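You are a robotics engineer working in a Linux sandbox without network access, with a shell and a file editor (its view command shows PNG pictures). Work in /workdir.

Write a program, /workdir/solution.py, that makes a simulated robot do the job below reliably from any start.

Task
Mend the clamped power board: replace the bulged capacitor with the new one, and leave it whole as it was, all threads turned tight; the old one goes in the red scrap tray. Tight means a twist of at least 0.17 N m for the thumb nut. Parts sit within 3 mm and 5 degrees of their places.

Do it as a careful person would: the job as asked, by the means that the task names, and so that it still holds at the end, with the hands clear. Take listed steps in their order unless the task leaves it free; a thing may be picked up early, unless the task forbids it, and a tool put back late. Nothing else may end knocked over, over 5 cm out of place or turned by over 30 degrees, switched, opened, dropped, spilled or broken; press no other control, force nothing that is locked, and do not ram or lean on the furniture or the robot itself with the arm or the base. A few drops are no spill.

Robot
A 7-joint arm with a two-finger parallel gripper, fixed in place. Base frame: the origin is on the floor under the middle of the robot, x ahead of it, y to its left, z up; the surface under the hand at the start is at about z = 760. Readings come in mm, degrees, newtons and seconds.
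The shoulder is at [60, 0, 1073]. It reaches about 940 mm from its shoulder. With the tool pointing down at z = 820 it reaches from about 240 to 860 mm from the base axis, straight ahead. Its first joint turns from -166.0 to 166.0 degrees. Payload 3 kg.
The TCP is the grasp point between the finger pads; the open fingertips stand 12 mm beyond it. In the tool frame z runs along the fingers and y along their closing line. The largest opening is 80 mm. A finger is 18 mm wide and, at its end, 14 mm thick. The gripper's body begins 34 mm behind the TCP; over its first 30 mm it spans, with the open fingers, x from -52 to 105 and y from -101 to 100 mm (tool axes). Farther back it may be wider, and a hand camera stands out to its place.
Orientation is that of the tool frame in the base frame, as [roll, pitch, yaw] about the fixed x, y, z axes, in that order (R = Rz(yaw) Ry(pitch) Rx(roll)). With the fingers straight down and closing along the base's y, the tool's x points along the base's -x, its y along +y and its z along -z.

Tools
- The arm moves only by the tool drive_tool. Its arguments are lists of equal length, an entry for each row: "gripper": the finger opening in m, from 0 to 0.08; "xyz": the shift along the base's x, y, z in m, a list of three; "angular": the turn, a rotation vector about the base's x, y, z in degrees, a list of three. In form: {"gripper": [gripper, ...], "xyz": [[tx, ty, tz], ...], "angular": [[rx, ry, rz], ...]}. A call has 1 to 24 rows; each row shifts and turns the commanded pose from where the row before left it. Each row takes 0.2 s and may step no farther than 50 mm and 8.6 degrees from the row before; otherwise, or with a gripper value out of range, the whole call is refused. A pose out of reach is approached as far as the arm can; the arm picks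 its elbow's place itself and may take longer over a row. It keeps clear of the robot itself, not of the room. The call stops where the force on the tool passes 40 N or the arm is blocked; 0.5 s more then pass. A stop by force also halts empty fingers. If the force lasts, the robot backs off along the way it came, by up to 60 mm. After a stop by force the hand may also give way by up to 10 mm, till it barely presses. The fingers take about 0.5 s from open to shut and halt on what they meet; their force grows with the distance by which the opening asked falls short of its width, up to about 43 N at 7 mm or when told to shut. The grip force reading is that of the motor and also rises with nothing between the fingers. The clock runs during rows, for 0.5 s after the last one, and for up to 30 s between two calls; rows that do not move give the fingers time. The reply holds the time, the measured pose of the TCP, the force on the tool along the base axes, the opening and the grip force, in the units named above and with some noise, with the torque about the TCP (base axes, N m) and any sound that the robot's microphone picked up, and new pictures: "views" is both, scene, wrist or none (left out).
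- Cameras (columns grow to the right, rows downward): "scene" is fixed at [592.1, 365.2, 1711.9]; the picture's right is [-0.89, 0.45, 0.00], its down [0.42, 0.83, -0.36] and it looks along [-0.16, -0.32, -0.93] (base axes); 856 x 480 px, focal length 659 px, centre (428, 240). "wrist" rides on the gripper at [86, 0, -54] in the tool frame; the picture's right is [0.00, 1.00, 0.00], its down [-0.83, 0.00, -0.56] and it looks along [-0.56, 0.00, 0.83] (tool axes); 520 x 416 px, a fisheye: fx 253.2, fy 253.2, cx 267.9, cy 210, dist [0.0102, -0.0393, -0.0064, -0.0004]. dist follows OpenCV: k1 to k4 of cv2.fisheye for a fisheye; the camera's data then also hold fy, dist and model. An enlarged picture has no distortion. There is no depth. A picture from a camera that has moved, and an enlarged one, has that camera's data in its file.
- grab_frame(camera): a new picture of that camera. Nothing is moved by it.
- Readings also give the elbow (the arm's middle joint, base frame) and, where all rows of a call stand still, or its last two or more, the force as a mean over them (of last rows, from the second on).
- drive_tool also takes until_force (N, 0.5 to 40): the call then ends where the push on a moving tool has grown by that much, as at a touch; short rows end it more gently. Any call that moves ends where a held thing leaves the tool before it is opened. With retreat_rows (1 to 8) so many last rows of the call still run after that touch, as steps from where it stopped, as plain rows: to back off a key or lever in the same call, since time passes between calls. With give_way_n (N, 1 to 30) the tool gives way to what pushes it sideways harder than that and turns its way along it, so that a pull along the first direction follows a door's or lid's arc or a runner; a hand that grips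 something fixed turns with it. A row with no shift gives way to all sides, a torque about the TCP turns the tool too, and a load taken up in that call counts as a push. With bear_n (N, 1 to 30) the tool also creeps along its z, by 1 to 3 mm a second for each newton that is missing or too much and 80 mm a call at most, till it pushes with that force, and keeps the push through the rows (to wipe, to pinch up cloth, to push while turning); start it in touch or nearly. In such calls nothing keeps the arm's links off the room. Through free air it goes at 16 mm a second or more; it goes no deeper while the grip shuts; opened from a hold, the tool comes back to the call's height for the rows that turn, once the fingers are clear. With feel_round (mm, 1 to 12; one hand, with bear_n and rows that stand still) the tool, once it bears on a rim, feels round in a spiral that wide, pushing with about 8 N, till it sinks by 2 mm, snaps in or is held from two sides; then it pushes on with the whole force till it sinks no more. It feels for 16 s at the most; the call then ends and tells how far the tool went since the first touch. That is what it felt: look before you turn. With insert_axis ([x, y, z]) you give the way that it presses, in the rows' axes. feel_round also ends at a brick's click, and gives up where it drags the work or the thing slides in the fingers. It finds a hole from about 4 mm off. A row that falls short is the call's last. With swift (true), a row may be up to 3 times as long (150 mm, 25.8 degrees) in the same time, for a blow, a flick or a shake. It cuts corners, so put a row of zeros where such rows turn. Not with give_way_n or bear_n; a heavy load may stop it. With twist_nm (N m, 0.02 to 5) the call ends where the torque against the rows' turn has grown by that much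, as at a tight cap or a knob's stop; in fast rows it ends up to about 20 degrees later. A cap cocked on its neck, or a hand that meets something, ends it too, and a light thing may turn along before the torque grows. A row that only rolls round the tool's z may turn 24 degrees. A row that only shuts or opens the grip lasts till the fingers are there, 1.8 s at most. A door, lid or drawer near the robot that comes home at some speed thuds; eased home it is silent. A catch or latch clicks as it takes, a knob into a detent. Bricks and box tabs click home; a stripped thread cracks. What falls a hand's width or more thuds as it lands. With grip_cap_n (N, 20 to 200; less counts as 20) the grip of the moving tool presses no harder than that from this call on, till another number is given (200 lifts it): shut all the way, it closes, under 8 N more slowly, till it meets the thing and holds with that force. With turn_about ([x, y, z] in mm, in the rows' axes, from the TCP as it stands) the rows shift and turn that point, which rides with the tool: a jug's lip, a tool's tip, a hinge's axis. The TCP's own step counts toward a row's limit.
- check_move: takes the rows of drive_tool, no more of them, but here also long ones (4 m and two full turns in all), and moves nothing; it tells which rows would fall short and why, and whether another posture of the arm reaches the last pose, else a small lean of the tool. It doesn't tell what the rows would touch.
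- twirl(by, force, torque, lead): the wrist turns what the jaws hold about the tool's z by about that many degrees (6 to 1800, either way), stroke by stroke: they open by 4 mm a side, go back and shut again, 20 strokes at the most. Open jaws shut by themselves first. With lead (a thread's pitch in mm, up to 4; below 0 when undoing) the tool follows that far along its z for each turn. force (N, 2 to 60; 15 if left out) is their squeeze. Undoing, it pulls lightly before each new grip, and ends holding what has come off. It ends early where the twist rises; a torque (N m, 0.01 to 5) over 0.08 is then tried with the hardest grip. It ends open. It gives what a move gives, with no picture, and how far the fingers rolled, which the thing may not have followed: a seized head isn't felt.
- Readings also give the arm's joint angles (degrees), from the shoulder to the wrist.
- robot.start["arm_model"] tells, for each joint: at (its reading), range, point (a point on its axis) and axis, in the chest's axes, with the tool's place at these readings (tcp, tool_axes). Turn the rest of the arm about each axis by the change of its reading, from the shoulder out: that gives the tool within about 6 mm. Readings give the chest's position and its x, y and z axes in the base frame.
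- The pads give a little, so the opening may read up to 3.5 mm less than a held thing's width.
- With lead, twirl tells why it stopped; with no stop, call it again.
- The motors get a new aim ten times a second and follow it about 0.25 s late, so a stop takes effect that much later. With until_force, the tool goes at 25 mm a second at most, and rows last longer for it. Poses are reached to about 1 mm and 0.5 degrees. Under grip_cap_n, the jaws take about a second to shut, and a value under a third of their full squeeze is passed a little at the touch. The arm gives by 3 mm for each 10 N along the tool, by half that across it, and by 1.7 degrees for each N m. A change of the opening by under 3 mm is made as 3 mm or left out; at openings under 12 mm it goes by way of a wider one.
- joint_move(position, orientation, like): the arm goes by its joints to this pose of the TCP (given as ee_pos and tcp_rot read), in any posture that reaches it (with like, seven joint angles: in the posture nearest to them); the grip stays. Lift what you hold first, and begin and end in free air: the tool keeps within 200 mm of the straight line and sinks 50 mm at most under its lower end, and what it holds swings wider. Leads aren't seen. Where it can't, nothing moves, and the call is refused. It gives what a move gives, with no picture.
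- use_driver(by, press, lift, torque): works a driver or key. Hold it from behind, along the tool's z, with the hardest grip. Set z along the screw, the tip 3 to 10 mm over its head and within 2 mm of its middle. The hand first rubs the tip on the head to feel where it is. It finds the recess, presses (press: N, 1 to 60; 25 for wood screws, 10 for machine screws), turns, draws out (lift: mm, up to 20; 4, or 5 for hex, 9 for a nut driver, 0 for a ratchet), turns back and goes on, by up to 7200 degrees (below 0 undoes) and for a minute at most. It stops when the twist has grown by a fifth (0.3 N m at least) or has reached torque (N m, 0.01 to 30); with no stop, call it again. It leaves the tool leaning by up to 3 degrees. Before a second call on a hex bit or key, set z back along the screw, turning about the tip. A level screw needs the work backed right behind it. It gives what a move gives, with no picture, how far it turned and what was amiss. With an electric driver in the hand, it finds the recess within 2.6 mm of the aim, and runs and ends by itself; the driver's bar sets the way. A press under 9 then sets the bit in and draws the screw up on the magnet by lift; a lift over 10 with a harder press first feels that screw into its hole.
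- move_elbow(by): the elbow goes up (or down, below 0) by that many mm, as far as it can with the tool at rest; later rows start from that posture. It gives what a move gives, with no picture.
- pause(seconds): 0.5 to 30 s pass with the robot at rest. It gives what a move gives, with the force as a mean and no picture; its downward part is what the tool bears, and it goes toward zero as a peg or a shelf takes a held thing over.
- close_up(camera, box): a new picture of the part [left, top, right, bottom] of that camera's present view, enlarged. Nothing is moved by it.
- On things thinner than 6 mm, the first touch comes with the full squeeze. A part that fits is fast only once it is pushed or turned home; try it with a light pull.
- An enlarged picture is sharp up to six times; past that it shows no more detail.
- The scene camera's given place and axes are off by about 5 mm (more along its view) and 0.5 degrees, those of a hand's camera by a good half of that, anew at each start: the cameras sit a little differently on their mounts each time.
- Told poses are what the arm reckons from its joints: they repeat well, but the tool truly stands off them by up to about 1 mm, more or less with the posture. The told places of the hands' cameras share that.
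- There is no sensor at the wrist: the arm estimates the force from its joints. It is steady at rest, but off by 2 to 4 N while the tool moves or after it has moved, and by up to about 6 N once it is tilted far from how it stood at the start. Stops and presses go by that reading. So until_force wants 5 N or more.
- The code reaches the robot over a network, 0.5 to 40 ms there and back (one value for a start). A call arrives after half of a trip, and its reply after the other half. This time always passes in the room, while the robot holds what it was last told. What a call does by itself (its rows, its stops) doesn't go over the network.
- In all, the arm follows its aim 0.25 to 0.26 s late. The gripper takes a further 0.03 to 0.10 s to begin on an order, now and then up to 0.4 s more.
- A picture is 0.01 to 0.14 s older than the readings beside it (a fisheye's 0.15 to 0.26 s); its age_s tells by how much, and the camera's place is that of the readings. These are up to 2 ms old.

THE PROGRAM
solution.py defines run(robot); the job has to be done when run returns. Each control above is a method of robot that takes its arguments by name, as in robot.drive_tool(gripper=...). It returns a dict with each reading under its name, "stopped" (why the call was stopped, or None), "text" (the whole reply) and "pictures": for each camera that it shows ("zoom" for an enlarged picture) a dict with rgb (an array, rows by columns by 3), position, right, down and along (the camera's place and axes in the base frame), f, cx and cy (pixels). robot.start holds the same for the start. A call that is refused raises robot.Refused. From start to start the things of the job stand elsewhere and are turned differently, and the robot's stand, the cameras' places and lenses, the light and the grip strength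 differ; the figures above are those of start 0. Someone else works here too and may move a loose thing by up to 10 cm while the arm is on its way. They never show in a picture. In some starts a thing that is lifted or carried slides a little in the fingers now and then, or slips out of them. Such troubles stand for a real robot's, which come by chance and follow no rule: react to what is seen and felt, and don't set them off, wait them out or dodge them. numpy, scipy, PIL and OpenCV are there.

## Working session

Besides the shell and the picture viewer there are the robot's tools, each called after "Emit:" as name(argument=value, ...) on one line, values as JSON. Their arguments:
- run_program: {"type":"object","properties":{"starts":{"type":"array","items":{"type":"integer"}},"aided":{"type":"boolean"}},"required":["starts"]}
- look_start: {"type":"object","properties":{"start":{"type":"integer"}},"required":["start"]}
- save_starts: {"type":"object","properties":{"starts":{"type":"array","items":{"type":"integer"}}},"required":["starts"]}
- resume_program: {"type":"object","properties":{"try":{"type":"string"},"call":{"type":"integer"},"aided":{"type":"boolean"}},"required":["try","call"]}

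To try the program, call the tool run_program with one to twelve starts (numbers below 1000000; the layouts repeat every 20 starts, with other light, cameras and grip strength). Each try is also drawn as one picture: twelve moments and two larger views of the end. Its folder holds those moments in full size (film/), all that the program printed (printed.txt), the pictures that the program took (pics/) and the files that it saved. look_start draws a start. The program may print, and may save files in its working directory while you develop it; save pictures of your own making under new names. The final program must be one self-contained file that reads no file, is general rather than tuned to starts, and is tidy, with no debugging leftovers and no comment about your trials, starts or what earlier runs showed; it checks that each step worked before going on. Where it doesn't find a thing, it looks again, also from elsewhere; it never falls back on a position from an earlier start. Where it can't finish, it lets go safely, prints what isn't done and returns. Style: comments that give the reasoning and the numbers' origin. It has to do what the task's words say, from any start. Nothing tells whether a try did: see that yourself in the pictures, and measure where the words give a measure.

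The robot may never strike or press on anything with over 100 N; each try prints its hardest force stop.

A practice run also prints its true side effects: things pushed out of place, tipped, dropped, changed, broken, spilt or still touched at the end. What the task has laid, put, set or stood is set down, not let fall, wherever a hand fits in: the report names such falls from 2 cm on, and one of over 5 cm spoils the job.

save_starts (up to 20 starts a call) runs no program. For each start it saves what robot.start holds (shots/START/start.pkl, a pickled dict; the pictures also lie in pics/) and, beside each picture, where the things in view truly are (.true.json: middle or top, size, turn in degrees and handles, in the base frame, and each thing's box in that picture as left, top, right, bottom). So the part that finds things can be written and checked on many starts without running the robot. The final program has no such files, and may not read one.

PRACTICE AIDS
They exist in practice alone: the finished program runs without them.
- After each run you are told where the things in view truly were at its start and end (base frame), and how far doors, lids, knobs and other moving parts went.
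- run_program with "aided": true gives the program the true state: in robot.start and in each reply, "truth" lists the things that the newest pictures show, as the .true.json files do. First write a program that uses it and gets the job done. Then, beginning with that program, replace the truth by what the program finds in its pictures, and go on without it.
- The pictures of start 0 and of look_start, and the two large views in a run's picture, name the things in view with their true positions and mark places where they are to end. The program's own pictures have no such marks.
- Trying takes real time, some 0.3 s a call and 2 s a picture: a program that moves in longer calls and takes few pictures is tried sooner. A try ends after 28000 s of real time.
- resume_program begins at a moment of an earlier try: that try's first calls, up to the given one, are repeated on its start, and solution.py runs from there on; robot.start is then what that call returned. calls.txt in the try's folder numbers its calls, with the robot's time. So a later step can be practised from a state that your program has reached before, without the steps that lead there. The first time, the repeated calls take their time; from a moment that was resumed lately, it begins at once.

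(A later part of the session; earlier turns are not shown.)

View /workdir/dev/t.png

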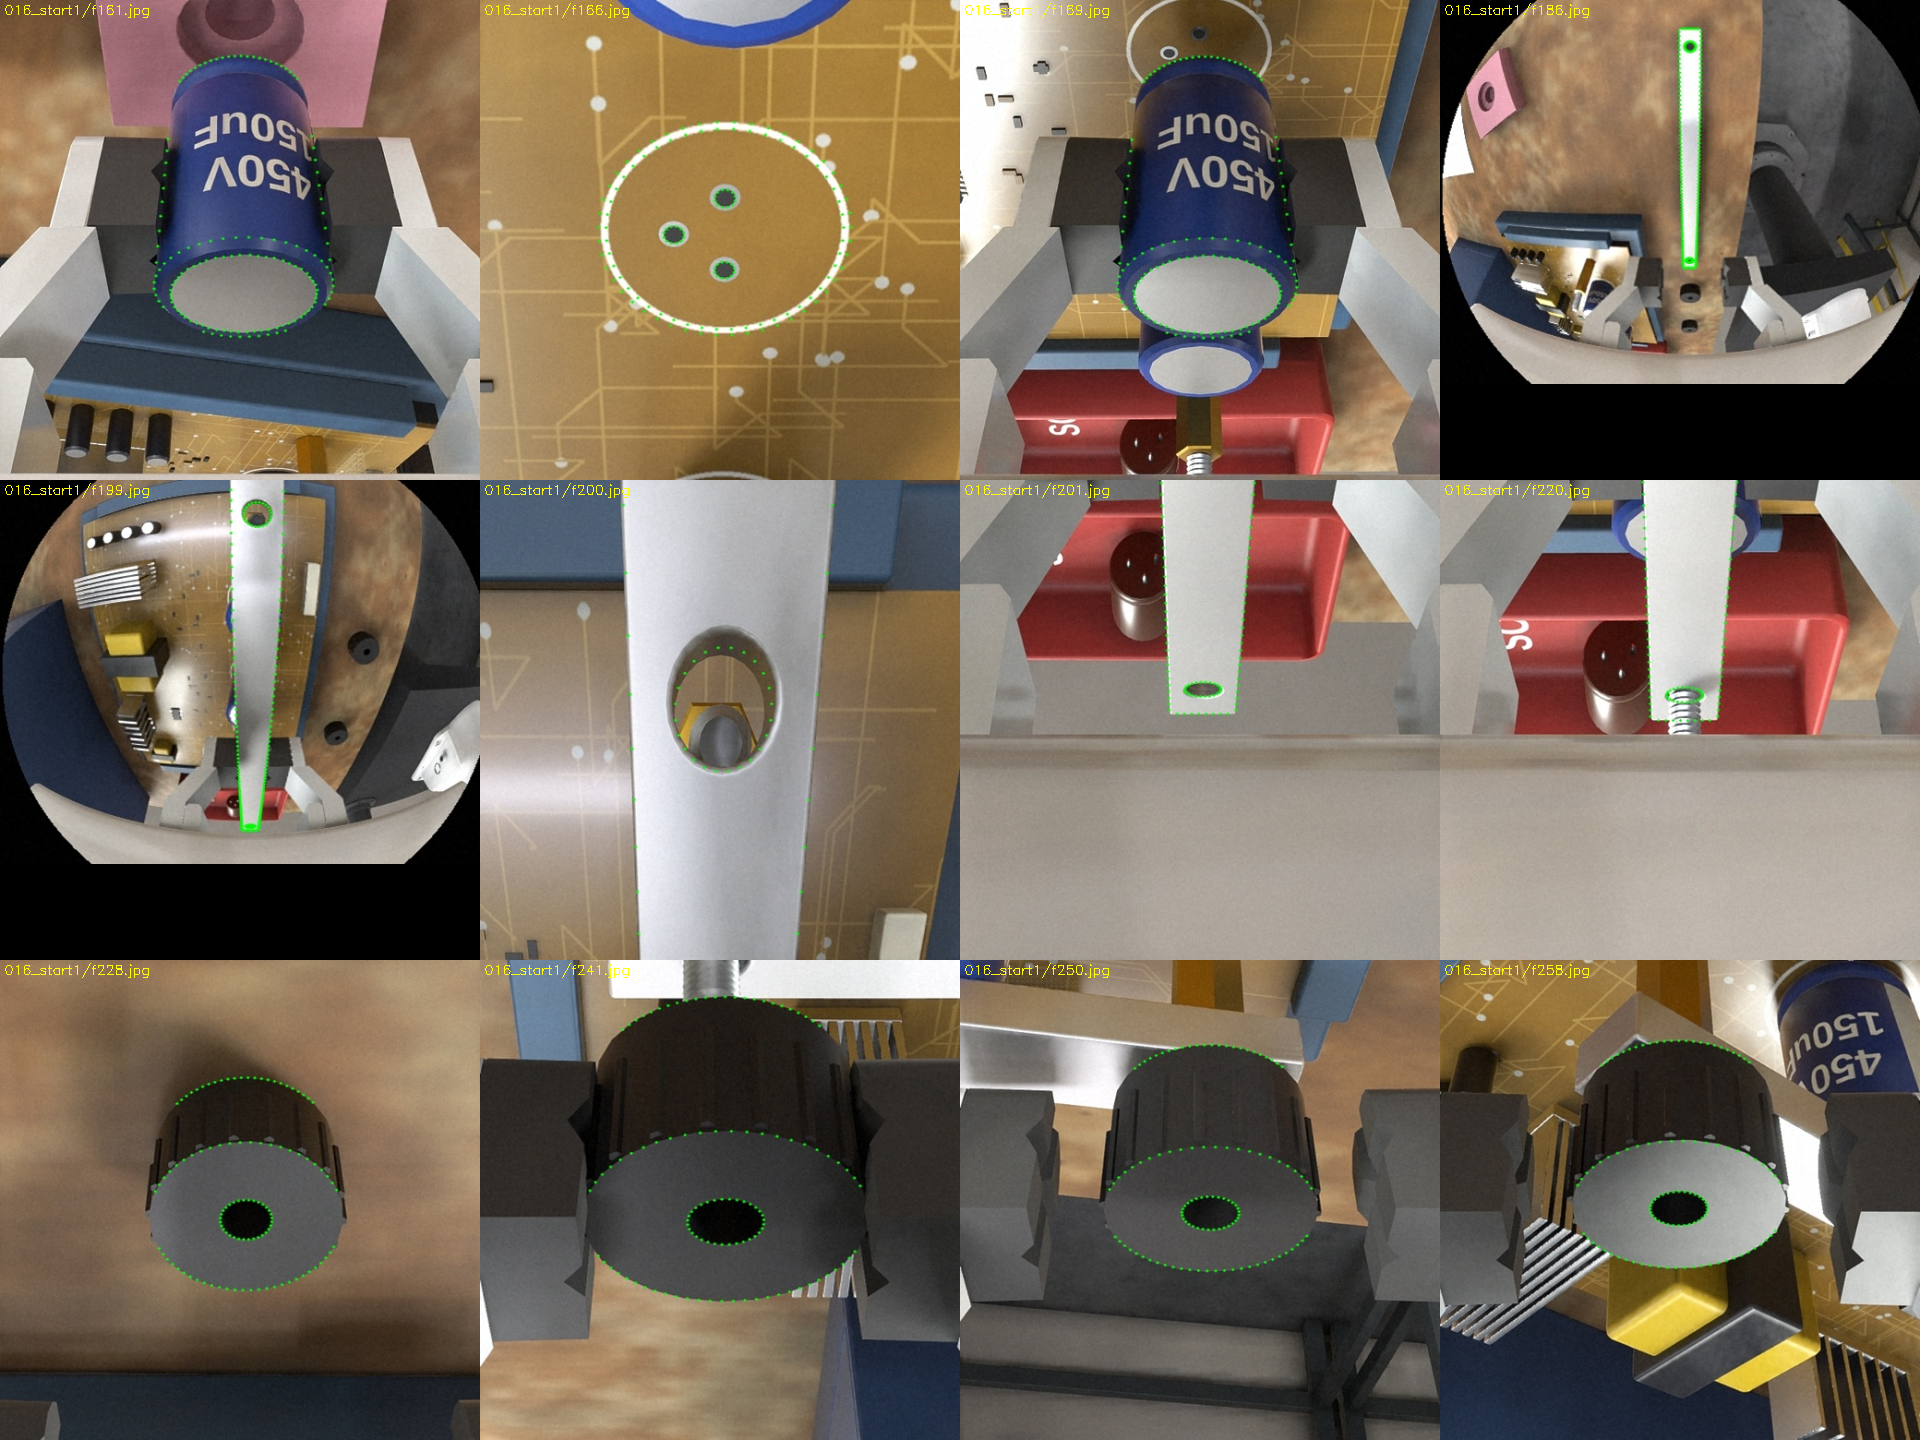

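```bash
cd /workdir && cat src/a_head.py src/b_vision.py src/c_shapes.py
```

```text
"""Mends the clamped power board.

The two thumb nuts are undone, the hold-down bar is lifted off, the bulged capacitor goes into
the red tray, the new one is pressed into its socket, and bar and nuts go back on.

The scene camera only tells roughly where the board is. All else is measured with the hand's
camera, by fitting the parts' outlines to its pictures. Its mount is calibrated on the nuts first.
Lengths are in mm, angles in degrees, forces in N.

The board's frame has its origin on the table under the middle of the bar, x along the bar and
y toward the board's tall parts. A part's frame has its origin in the middle of its top face.
"""

import cv2
import numpy as np
from scipy.optimize import least_squares
from scipy.spatial.transform import Rotation

TABLE = 760.0           # the height of the work surface, as given with the robot

# The sizes of the parts and their heights over the table, measured in close-up pictures.
STUD_X = 94.0           # the studs stand this far to each side of the board's origin
SOCKETS_X = (-52.0, 0.0, 52.0)
PCB_TOP, CAP_TOP, BAR_TOP, STUD_TOP, NUT_TOP = 30.0, 66.0, 74.0, 83.0, 88.0
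NUT_HEIGHT, BAR_HEIGHT, CAP_HEIGHT, PIN_LENGTH = 14.0, 8.0, 36.0, 5.0
NUT_WIDTH, BAR_WIDTH, CAP_WIDTH, BAR_LENGTH = 24.0, 13.0, 25.0, 212.0
HOLDER_TOP, CAP_TOP_IN_HOLDER = 16.0, 46.0
TRAY_FLOOR, TRAY_RIM = 4.0, 30.0


# ---------------------------------------------------------------- geometry

UP = np.array([0.0, 0.0, 1.0])


def turned(axis, degrees):
    return Rotation.from_euler(axis, degrees, degrees=True).as_matrix()


def wrap(degrees):
    return (degrees + 180.0) % 360.0 - 180.0


def unit(v):
    return v / np.linalg.norm(v, axis=-1, keepdims=True)


class Pose:
    """A rigid frame: origin p and axes R (columns), both given in its parent frame."""

    def __init__(self, p=(0, 0, 0), R=None):
        self.p = np.array(p, float)
        self.R = np.eye(3) if R is None else R

    def __call__(self, points):
        return np.asarray(points, float) @ self.R.T + self.p

    def __mul__(self, other):
        return Pose(self(other.p), self.R @ other.R)

    def inverse(self):
        return Pose(-self.R.T @ self.p, self.R.T)

    def shifted(self, by):
        return Pose(self.p + by, self.R)

    def nudged(self, step):
        """Shifted (mm) and turned (rotation vector, degrees) in its own axes."""
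        return self * Pose(step[:3], Rotation.from_rotvec(step[3:], degrees=True).as_matrix())

    @property
    def yaw(self):
        return np.degrees(np.arctan2(self.R[1, 0], self.R[0, 0]))

    @property
    def tilt(self):
        """The angle between its z and the vertical, whichever end is up."""
        return np.degrees(np.arccos(min(1.0, abs(self.R[2, 2]))))


def upright(p, yaw=0.0):
    return Pose(p, turned("z", yaw))


def hand_at(p, heading):
    """The tool with its fingers down and its x (the camera's side) toward the heading."""
    return Pose(p, turned("z", heading) @ np.diag([1.0, -1.0, -1.0]))


# ---------------------------------------------------------------- pictures

class View:
    """A picture with its camera; mount_error corrects the camera's told pose."""

    def __init__(self, picture, mount_error=np.zeros(6)):
        self.data = picture
        self.rgb = picture["rgb"].astype(np.float32)
        axes = np.column_stack([picture[k] for k in ("right", "down", "along")])
        self.told = Pose(picture["position"], Rotation.from_matrix(axes).as_matrix())
        self.camera = self.told.nudged(mount_error)
        self.focal = np.array([picture["f"], picture.get("fy", picture["f"])])
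        self.centre = np.array([picture["cx"], picture["cy"]])
        self.blurred = {}

    def project(self, points):
        local = self.camera.inverse()(points)
        xy, z = local[..., :2], local[..., 2:]
        if self.data.get("model") == "fisheye":
            r = np.maximum(np.linalg.norm(xy, axis=-1, keepdims=True), 1e-9)
            # The lens shows nothing past 1.25 rad, and its polynomial folds back there.
            a = np.arctan2(r, z)
            bent = a * np.polyval([*self.data["dist"][::-1], 1.0], a * a)
            xy = xy * np.where(a < 1.25, bent, 9.0) / r
        else:
            xy = xy / np.maximum(z, 1e-3)
        return xy * self.focal + self.centre

    def shows(self, pixels, margin=2):
        size = np.array(self.rgb.shape[1::-1])
        return np.all((pixels >= margin) & (pixels < size - margin), axis=-1)

    def sample(self, pixels, blur=0.7):
        """Colours at pixels (an array rows x columns x 2)."""
        if blur not in self.blurred:
            self.blurred[blur] = cv2.GaussianBlur(self.rgb, (0, 0), blur)
        # OpenCV has a pixel's middle at whole numbers, the camera's data at halves.
        at = np.clip(pixels - 0.5, -9999, 9999).astype(np.float32)
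        return cv2.remap(self.blurred[blur], at, None, cv2.INTER_LINEAR, borderMode=cv2.BORDER_REPLICATE)

    def colours(self, points, blur=0.7):
        """Colours at a list of points in the room, and which of them lie in the picture."""
        pixels = self.project(points)
        return self.sample(pixels[None], blur)[0], self.shows(pixels)


# ---------------------------------------------------------------- outlines

class Edge:
    """Points of a part's outline with their tangents. Seen from the camera, the side to the
    right of the tangent is brighter (sign 1), darker (-1) or just different (0)."""

    def __init__(self, name, points, tangents, sign):
        self.name, self.points, self.tangents, self.sign = name, points, tangents, sign


def arc(name, radius, centre, sign, middle=0.0, half=180.0, n=40):
    """A level arc, counterclockwise from above, so that its right side is the outside."""
    a = np.radians(middle + half * ((np.arange(n) + 0.5) * 2 / n - 1))
    out = np.column_stack([np.cos(a), np.sin(a), 0 * a])
    return Edge(name, np.add(centre, radius * out), np.cross(UP, out), sign)


def line(name, start, end, sign, n=16):
    points = np.linspace(start, end, n)
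    return Edge(name, points, np.tile(unit(points[-1] - points[0]), (n, 1)), sign)


def polar(radius, degrees, z):
    return np.array([radius * np.cos(np.radians(degrees)), radius * np.sin(np.radians(degrees)), z])


def bearing(point):
    return np.degrees(np.arctan2(point[1], point[0]))


class Outline:
    """A shape's edges as one view shows them at one pose, flattened into arrays."""

    def __init__(self, view, shape, pose):
        edges = shape(pose.inverse()(view.camera.p))
        names = np.concatenate([[e.name] * len(e.points) for e in edges])
        signs = np.concatenate([[e.sign] * len(e.points) for e in edges])
        points = np.vstack([e.points for e in edges])
        pixels = view.project(pose(points))
        along = view.project(pose(points + 0.1 * np.vstack([e.tangents for e in edges]))) - pixels
        seen = view.shows(pixels)
        along = along[seen]
        self.view, self.all_names = view, names
        self.names, self.signs, self.points, self.pixels = names[seen], signs[seen], points[seen], pixels[seen]
        self.normals = unit(np.column_stack([-along[:, 1], along[:, 0]]))

    def contrast(self, shifts, width):
        """The step in colour across each edge point, moved by shifts (points x tries x 2).
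        It is taken relative to the brightness there, so that it doesn't depend on the light."""
        at = self.pixels[:, None] + shifts
        across = width * self.normals[:, None]
        right, left = self.view.sample(at + across, 0.6 * width), self.view.sample(at - across, 0.6 * width)
        step, signs = right - left, self.signs[:, None]
        size = np.where(signs == 0, np.sqrt((step ** 2).mean(axis=2)), signs * step.mean(axis=2))
        return size, size / (25.0 + 0.5 * (right + left).mean(axis=2))

    def matches(self, reach):
        """For each point: how far along its normal the picture's edge lies, and how clear it is."""
        offsets = np.linspace(-reach, reach, 4 * int(reach) + 1)
        size, relative = self.contrast(self.normals[:, None] * offsets[:, None], max(1.2, reach / 6))
        peak = (size[:, 1:-1] >= size[:, :-2]) & (size[:, 1:-1] > size[:, 2:])
        clear = np.clip(relative[:, 1:-1], 0, None)
        clear = peak * clear / (clear + 0.15)
        best = np.argmax(clear * (1 - 0.5 * (offsets[1:-1] / reach) ** 2), axis=1)
        rows = np.arange(len(best))
        a, b, c = (size[rows, best + k] for k in range(3))
        fraction = np.clip(0.5 * (a - c) / np.minimum(a - 2 * b + c, -1e-6), -1, 1)
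        clear = clear[rows, best]
        # Grain and shading give steps of a few percent; they don't count as edges.
        return offsets[best + 1] + fraction * (offsets[1] - offsets[0]), np.where(clear > 0.2, clear, 0.0)


def best_shift(view, shape, pose, reach):
    """Slides the outline over the picture by up to reach mm; gives the pose where it fits best."""
    outline = Outline(view, shape, pose)
    if len(outline.points) < 10:
        return pose, 0.0
    mm = np.linalg.norm(pose.p - view.camera.p) / view.focal[0]
    stride = max(1.0, round(reach / mm / 22))
    steps = np.arange(-reach / mm, reach / mm + stride, stride)
    shifts = np.stack(np.meshgrid(steps, steps), axis=-1).reshape(1, -1, 2)
    relative = outline.contrast(shifts, max(1.2, stride))[1]
    score = (relative / (np.abs(relative) + 0.15)).sum(axis=0) / len(outline.all_names)
    # The pixel shift is turned into a level shift, as things lie on level surfaces.
    slope = (view.project(pose.p + np.eye(3)[:2]) - view.project(pose.p)).T
    shift = np.linalg.lstsq(slope, shifts[0, np.argmax(score)], rcond=None)[0]
    return pose.shifted([*shift, 0.0]), score.max()


class Fit:
    """Pulls a shape's outline onto the edges in one or more views. slack tells how far the
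    pose may well be from the guess: mm along and degrees about its own axes, 0 for fixed."""

    def __init__(self, views, shape, guess, slack, reaches=(14, 10, 7, 5, 3, 3, 2)):
        slack = np.array(slack, float)
        free = np.eye(6)[slack > 0] * slack
        x = np.zeros(len(free))
        for reach in reaches:
            self.outlines = [Outline(view, shape, guess.nudged(x @ free)) for view in views]
            self.outlines = [o for o in self.outlines if len(o.points) >= 10]
            if not self.outlines:
                self.pose, self.share, self.shares = guess, 0.0, {}
                return
            offsets, clear = map(np.concatenate, zip(*(o.matches(reach) for o in self.outlines)))
            slopes = np.column_stack([self.moved(guess.nudged(x @ free + 0.01 * unit(f))) * 100 * np.linalg.norm(f)
                                      for f in free])
            step = np.zeros(len(free))
            for _ in range(5):
                # Edge points err together, so each one counts as if it were good to 2 px only.
                weights = clear / (1 + ((offsets - slopes @ step) / (0.3 * reach)) ** 2) ** 2 / 4
                weighted = slopes.T * weights
                step = np.linalg.solve(weighted @ slopes + np.eye(len(free)), weighted @ offsets - x)
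            x = x + step
        self.pose = guess.nudged(x @ free)
        self.misses = offsets - slopes @ step
        on_edge = (clear > 0) & (np.abs(self.misses) < 1.5)
        names = np.concatenate([o.names for o in self.outlines])
        all_names = np.concatenate([o.all_names for o in self.outlines])
        self.share = on_edge.sum() / len(all_names)
        self.shares = {n: on_edge[names == n].sum() / (all_names == n).sum() for n in set(all_names)}

    def moved(self, pose):
        """How far the outlines' points go along their normals when the shape takes this pose."""
        return np.concatenate([((o.view.project(pose(o.points)) - o.pixels) * o.normals).sum(axis=1)
                               for o in self.outlines])


# A shape gives the edges that can be seen from a place (eye) in the part's own frame.

def nut_shape(eye):
    near = bearing(eye)
    return [arc("hole", 3.19, (0, 0, 0), 1, n=32),
            arc("rim", 11.9, (0, 0, 0), 0, near + 180, 70, 28),
            arc("rim", 11.9, (0, 0, 0), 0, near, 70, 24),
            arc("foot", 11.9, (0, 0, -NUT_HEIGHT), 0, near, 50, 24)]


def cap_top_shape(eye):
    """A capacitor's top, whichever way it is turned: a bright disc in a blue rim."""
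    near = bearing(eye)
    return [arc("disc", 10.1, (0, 0, 0), -1, n=42),
            arc("rim", 11.5, (0, 0, 0), 0, near + 180, 35, 10),
            arc("rim", 12.43, (0, 0, -1), 0, near, 115, 30)]


def cap_shape(eye, foot=False):
    """The disc has 14 flat sides, which fix the turn finely; the stripe on the -y side tells
    which way the keyed pins point. The foot shows only once it is out of the holder."""
    near, radius = bearing(eye), 12.43
    side = np.degrees(np.arccos(min(1.0, radius / np.hypot(*eye[:2]))))
    corners = [polar(10.26, k * 360 / 14, 0) for k in range(15)]
    edges = [line("disc", 0.85 * a + 0.15 * b, 0.15 * a + 0.85 * b, -1, 4) for a, b in zip(corners, corners[1:])]
    edges += cap_top_shape(eye)[1:]
    edges += [line("side", polar(radius, near + side, -26), polar(radius, near + side, -4), 0, 10),
              line("side", polar(radius, near - side, -4), polar(radius, near - side, -26), 0, 10)]
    edges += [line("stripe", polar(radius, angle, -27), polar(radius, angle, -4), sign)
              for angle, sign in ((-108.6, 1), (-71.4, -1)) if abs(wrap(angle - near)) < 50]
    if foot:
        edges += [arc("foot", radius, (0, 0, -34.8), 0, near, 60, 24)]
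    return edges


def held_cap_shape(eye):
    return cap_shape(eye, foot=True)


def socket_shape(eye):
    """The white ring printed round the socket, and its three keyed holes."""
    edges = [arc("ring", 14.0, (0, 0, 0), 1, n=48), arc("ring", 14.9, (0, 0, 0), -1, n=48)]
    return edges + [arc("holes", 1.2, (x, y, 0.2), 1, n=12) for x, y in ((5, 0), (-5, 0), (0, 6))]


def bar_shape(eye):
    x, y = BAR_LENGTH / 2, BAR_WIDTH / 2
    return [line("side", (2 - x, -y, 0), (x - 2, -y, 0), 0, 70), line("side", (x - 2, y, 0), (2 - x, y, 0), 0, 70),
            line("end", (x, -5, 0), (x, 5, 0), 0, 8), line("end", (-x, 5, 0), (-x, -5, 0), 0, 8),
            arc("hole", 3.4, (STUD_X, 0, 0), 1, n=24), arc("hole", 3.4, (-STUD_X, 0, 0), 1, n=24)]
```

```bash
cd /workdir && cat src/d_find.py src/f_arm.py
```

```text
# ---------------------------------------------------------------- rough finding

class Plan:
    """What a view shows of a level square round centre, as seen from straight above."""

    def __init__(self, view, centre, half, cell, z):
        steps = np.arange(-half, half + cell, cell)
        x, y = np.meshgrid(centre[0] + steps, centre[1] + steps)
        self.cell, self.points = cell, np.stack([x, y, np.full_like(x, z)], axis=-1)
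        pixels = view.project(self.points)
        self.rgb = view.sample(pixels)
        # The fisheye's corners are black.
        self.seen = view.shows(pixels) & (self.rgb.max(axis=2) > 8)

    def mean_at(self, image, offsets):
        """For each cell, the mean of image at these offsets (mm) from it."""
        cells = np.round(offsets[:, :2] / self.cell).astype(int)
        pad, n = np.abs(cells).max(), len(image)
        padded = np.pad(image, pad, mode="edge")
        return sum(padded[pad + j:pad + j + n, pad + i:pad + i + n] for i, j in cells) / len(cells)


def blueness(rgb):
    return (rgb[..., 2] - rgb[..., 0]) / (rgb[..., 2] + rgb[..., 0] + 20)


def lightness(rgb):
    return np.log(rgb.mean(axis=-1) + 10)


def grid(xs, ys, zs=(0.0,)):
    return np.stack(np.meshgrid(xs, ys, zs), axis=-1).reshape(-1, 3).astype(float)


def find_board(view, centre, half, cell, yaws):
    """The board's frame and a score up to 1. The board is known by the blue clamp frame round
    its golden face, and by the bright bar that ends in two dark nuts."""
    low = Plan(view, centre, half + 140, cell, TABLE + PCB_TOP)
    high = Plan(view, centre, half + 140, cell, TABLE + BAR_TOP + 4)
    blue = np.where(low.seen, np.clip(blueness(low.rgb), -0.2, 0.1), -0.05) / 0.3
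    light = lightness(high.rgb)
    across, along = np.linspace(-100, 100, 6), np.linspace(-25, 95, 5)
    frame = np.vstack([grid(across, (-45, 115)), grid((-121, 121), along)])
    face = np.vstack([grid(across, (-32, 45)), grid((-108, 108), along)])
    table = np.vstack([grid(across, (-66, 136)), grid((-144, 144), along)])
    best = (-np.inf, None)
    for yaw in yaws:
        turn = upright((0, 0, 0), yaw)
        ring = low.mean_at(blue, turn(frame)) - 0.5 * (low.mean_at(blue, turn(face)) + low.mean_at(blue, turn(table)))
        bar = high.mean_at(light, turn(grid(np.linspace(-70, 70, 8), (0,))))
        beside = high.mean_at(light, turn(grid(np.linspace(-70, 70, 4), (-18, 18))))
        nuts = np.maximum(*(high.mean_at(light, turn(grid((x - 6, x + 6), (-6, 6)))) for x in (STUD_X, -STUD_X)))
        # A board shows all three at once; other things show one or two at the most.
        signs = [np.tanh(np.maximum(s, 0)) for s in (2 * ring, 2.5 * (bar - beside), bar - nuts)]
        score = np.cbrt(signs[0] * signs[1] * signs[2]) * high.seen
        at = np.unravel_index(np.argmax(score), score.shape)
        if score[at] > best[0]:
            best = (score[at], upright([*low.points[at][:2], TABLE], yaw))
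    return best


def hue_and_saturation(rgb):
    hsv = cv2.cvtColor(np.ascontiguousarray(rgb, np.float32), cv2.COLOR_RGB2HSV)
    return wrap(hsv[..., 0]), hsv[..., 1]


def largest_patch(plan, mask, least_area):
    """The pose and the sides of the box round the largest patch in mask, if it is large enough."""
    mask = cv2.morphologyEx((mask & plan.seen).astype(np.uint8), cv2.MORPH_OPEN, np.ones((3, 3)))
    patches = cv2.findContours(mask, cv2.RETR_EXTERNAL, cv2.CHAIN_APPROX_SIMPLE)[0]
    patch = max(patches, key=cv2.contourArea, default=None)
    if patch is None or cv2.contourArea(patch) * plan.cell ** 2 < least_area:
        return None
    (i, j), sides, angle = cv2.minAreaRect(patch)
    return upright(plan.points[0, 0] + [i * plan.cell, j * plan.cell, 0], angle), np.array(sides) * plan.cell


# Hues: the wood of the table lies above 20 degrees, the tray near 0, the holder up to 30 below.
# The tray's colour is the deeper one; the holder's saturation stays under 0.4.

def find_tray(view, centre):
    plan = Plan(view, centre, 400, 2, TABLE + 0.7 * TRAY_RIM)
    hue, saturation = hue_and_saturation(plan.rgb)
    return largest_patch(plan, (np.abs(hue - 2) < 10) & (saturation > 0.45), 4000)


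def find_holder(view, centre, tray):
    plan = Plan(view, centre, 400, 2, TABLE + HOLDER_TOP)
    hue, saturation = hue_and_saturation(plan.rgb)
    pink = (hue > -60) & (hue < 10) & (saturation > 0.12) & (saturation < 0.45) & (lightness(plan.rgb) > 4)
    # Glare makes the inside of the tray look pink too.
    return largest_patch(plan, pink & (np.linalg.norm(plan.points - tray.p, axis=2) > 85), 1200)


def is_bare(view, points):
    """Whether the table shows at all these points."""
    rgb, seen = view.colours(points, 1.0)
    hue, saturation = hue_and_saturation(rgb[None])
    return bool(np.all(seen & (hue > 16) & (hue < 50) & (saturation > 0.2)))


# ---------------------------------------------------------------- the arm

class Trouble(Exception):
    """A step didn't work out."""


class Slipped(Trouble):
    """The held part has left the fingers."""


class Arm:
    """Moves, grips and looks. Each move starts from the measured pose, so errors don't add up."""

    def __init__(self, robot):
        self.robot, self.reply = robot, robot.start
        model = robot.start["arm_model"]
        self.first_axis, self.roll_range = np.array(model["point"][0]), model["range"][-1]
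        self.opening = min(80.0, robot.start["width"])
        self.held = None
        self.heard = ""
        self.still = True
        self.lens = View(robot.start["pictures"]["wrist"])
        self.mount = self.pose.inverse() * self.lens.told
        self.mount_error = np.zeros(6)

    @property
    def pose(self):
        return Pose(self.reply["ee_pos"], turned("xyz", self.reply["tcp_rot"]))

    def roll_at(self, goal):
        """The last joint's angle at goal: it takes up the turn of the heading against the arm's
        swing, and of all angles that would do, only one can lie in its range."""
        swing = wrap(bearing(goal.p - self.first_axis) - bearing(self.pose.p - self.first_axis))
        roll = self.reply["joint angles"][-1] + swing - (goal.yaw - self.pose.yaw)
        middle = np.mean(self.roll_range)
        return middle + wrap(roll - middle), swing

    def can_head(self, goal):
        return self.roll_range[0] + 8 < self.roll_at(goal)[0] < self.roll_range[1] - 8

    def take(self, reply):
        self.reply = reply
        self.heard += str(reply.get("heard") or "")
        # The pads give, so the opening reads up to 3.5 mm less than the held width.
        if self.held and reply["width"] < self.held.width - 5:
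            part, self.held = self.held, None
            raise Slipped(f"the {part.name} slipped out of the fingers")

    def drive(self, poses, rest=0, **options):
        """Runs the rows from pose to pose, then rest rows of standing still. True if a touch ended it."""
        rows = [((b.p - a.p) / 1000, Rotation.from_matrix(b.R @ a.R.T).as_rotvec(degrees=True))
                for a, b in zip(poses, poses[1:])] + [(np.zeros(3), np.zeros(3))] * rest
        self.still = not poses or rest >= 3
        for first in range(0, len(rows), 24):
            shifts, turns = (np.array(column).tolist() for column in zip(*rows[first:first + 24]))
            self.take(self.robot.drive_tool(gripper=[self.opening / 1000] * len(shifts), xyz=shifts,
                                            angular=turns, views="none", **options))
            if self.reply["stopped"]:
                self.still = False
                if "until_force" in options:
                    return True
                raise Trouble(f"the arm was stopped: {self.reply['stopped']}")
        return False

    def go(self, goal, step=35.0, rest=0):
        """A straight move, turning the way round that keeps the last joint in its range."""
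        start = self.pose
        roll, swing = self.roll_at(goal)
        turn = self.reply["joint angles"][-1] + swing - roll
        lean = Rotation.from_matrix(turned("z", -turn) @ goal.R @ start.R.T).as_rotvec(degrees=True)
        n = int(max(np.linalg.norm(goal.p - start.p) / step, (abs(turn) + np.linalg.norm(lean)) / 8)) + 1
        self.drive([Pose(start.p + t * (goal.p - start.p),
                         turned("z", t * turn) @ Rotation.from_rotvec(t * lean, degrees=True).as_matrix() @ start.R)
                    for t in np.linspace(0, 1, n + 1)], rest)
        if np.linalg.norm(self.pose.p - goal.p) > 6:
            raise Trouble("a pose was out of reach")

    def settle(self, goal):
        """Goes to goal and trims away what friction in the joints leaves over."""
        for _ in range(5):
            self.go(goal, 20.0, rest=3)
            miss = goal.inverse() * self.pose
            if np.hypot(*miss.p[:2]) < 0.3 and Rotation.from_matrix(miss.R).magnitude() < np.radians(0.22):
                break

    def rise(self, by, step=10.0, **options):
        """Straight up (or down, below 0), leaving the sideways aim as it is."""
        n = int(abs(by) / step) + 1
        return self.drive([Pose(UP * z) for z in np.linspace(0, by, n + 1)], **options)

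    def lower_onto(self, z, past=4.0, force=6.0):
        """Sinks until it bears on something, or to past mm under z. Gives how far above z it ended."""
        aim = self.pose.p[2]
        for _ in range(3):
            before = self.reply["wrist_force"][2]
            touched = self.rise(z - past - aim, 2.0, until_force=force)
            aim = self.pose.p[2]
            # The force is an estimate that jumps in motion; a true touch at the wrong height holds.
            if not touched or aim < z + 1.5 or self.reply["wrist_force"][2] - before > 0.6 * force:
                break
        return aim - z

    def grip(self, opening):
        self.opening = opening
        self.drive([], rest=2)

    def twirl(self, **options):
        """Gives why it stopped and how far the fingers rolled. It lets go unless the nut came off."""
        self.held, self.still = None, False
        self.take(self.robot.twirl(**options))
        self.opening = 0.0 if self.reply["gripper_force"] > 5 else min(80.0, self.reply["width"])
        return self.reply["stopped"] or "", abs(self.reply.get("fingers rolled", 0.0))

    def steady(self):
        # A picture is a quarter second old, and the arm needs about a second to come to rest.
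        if not self.still:
            self.drive([], rest=2)

    def look(self):
        self.steady()
        return View(self.robot.grab_frame(camera="wrist")["pictures"]["wrist"], self.mount_error)

    def look_at(self, point, radius):
        """A close-up of a ball of this radius round point."""
        self.steady()
        self.lens.camera = (self.pose * self.mount).nudged(self.mount_error)
        size = np.array(self.lens.rgb.shape[1::-1])
        # Past sixfold there is no more detail.
        half = np.clip(radius * self.lens.focal[0] / np.linalg.norm(point - self.lens.camera.p), size[0] / 12, 150)
        middle = np.clip(self.lens.project(point), half, size - half)
        box = [int(v) for v in (*(middle - half), *(middle + half))]
        return View(self.robot.close_up(camera="wrist", box=box)["pictures"]["zoom"], self.mount_error)
```

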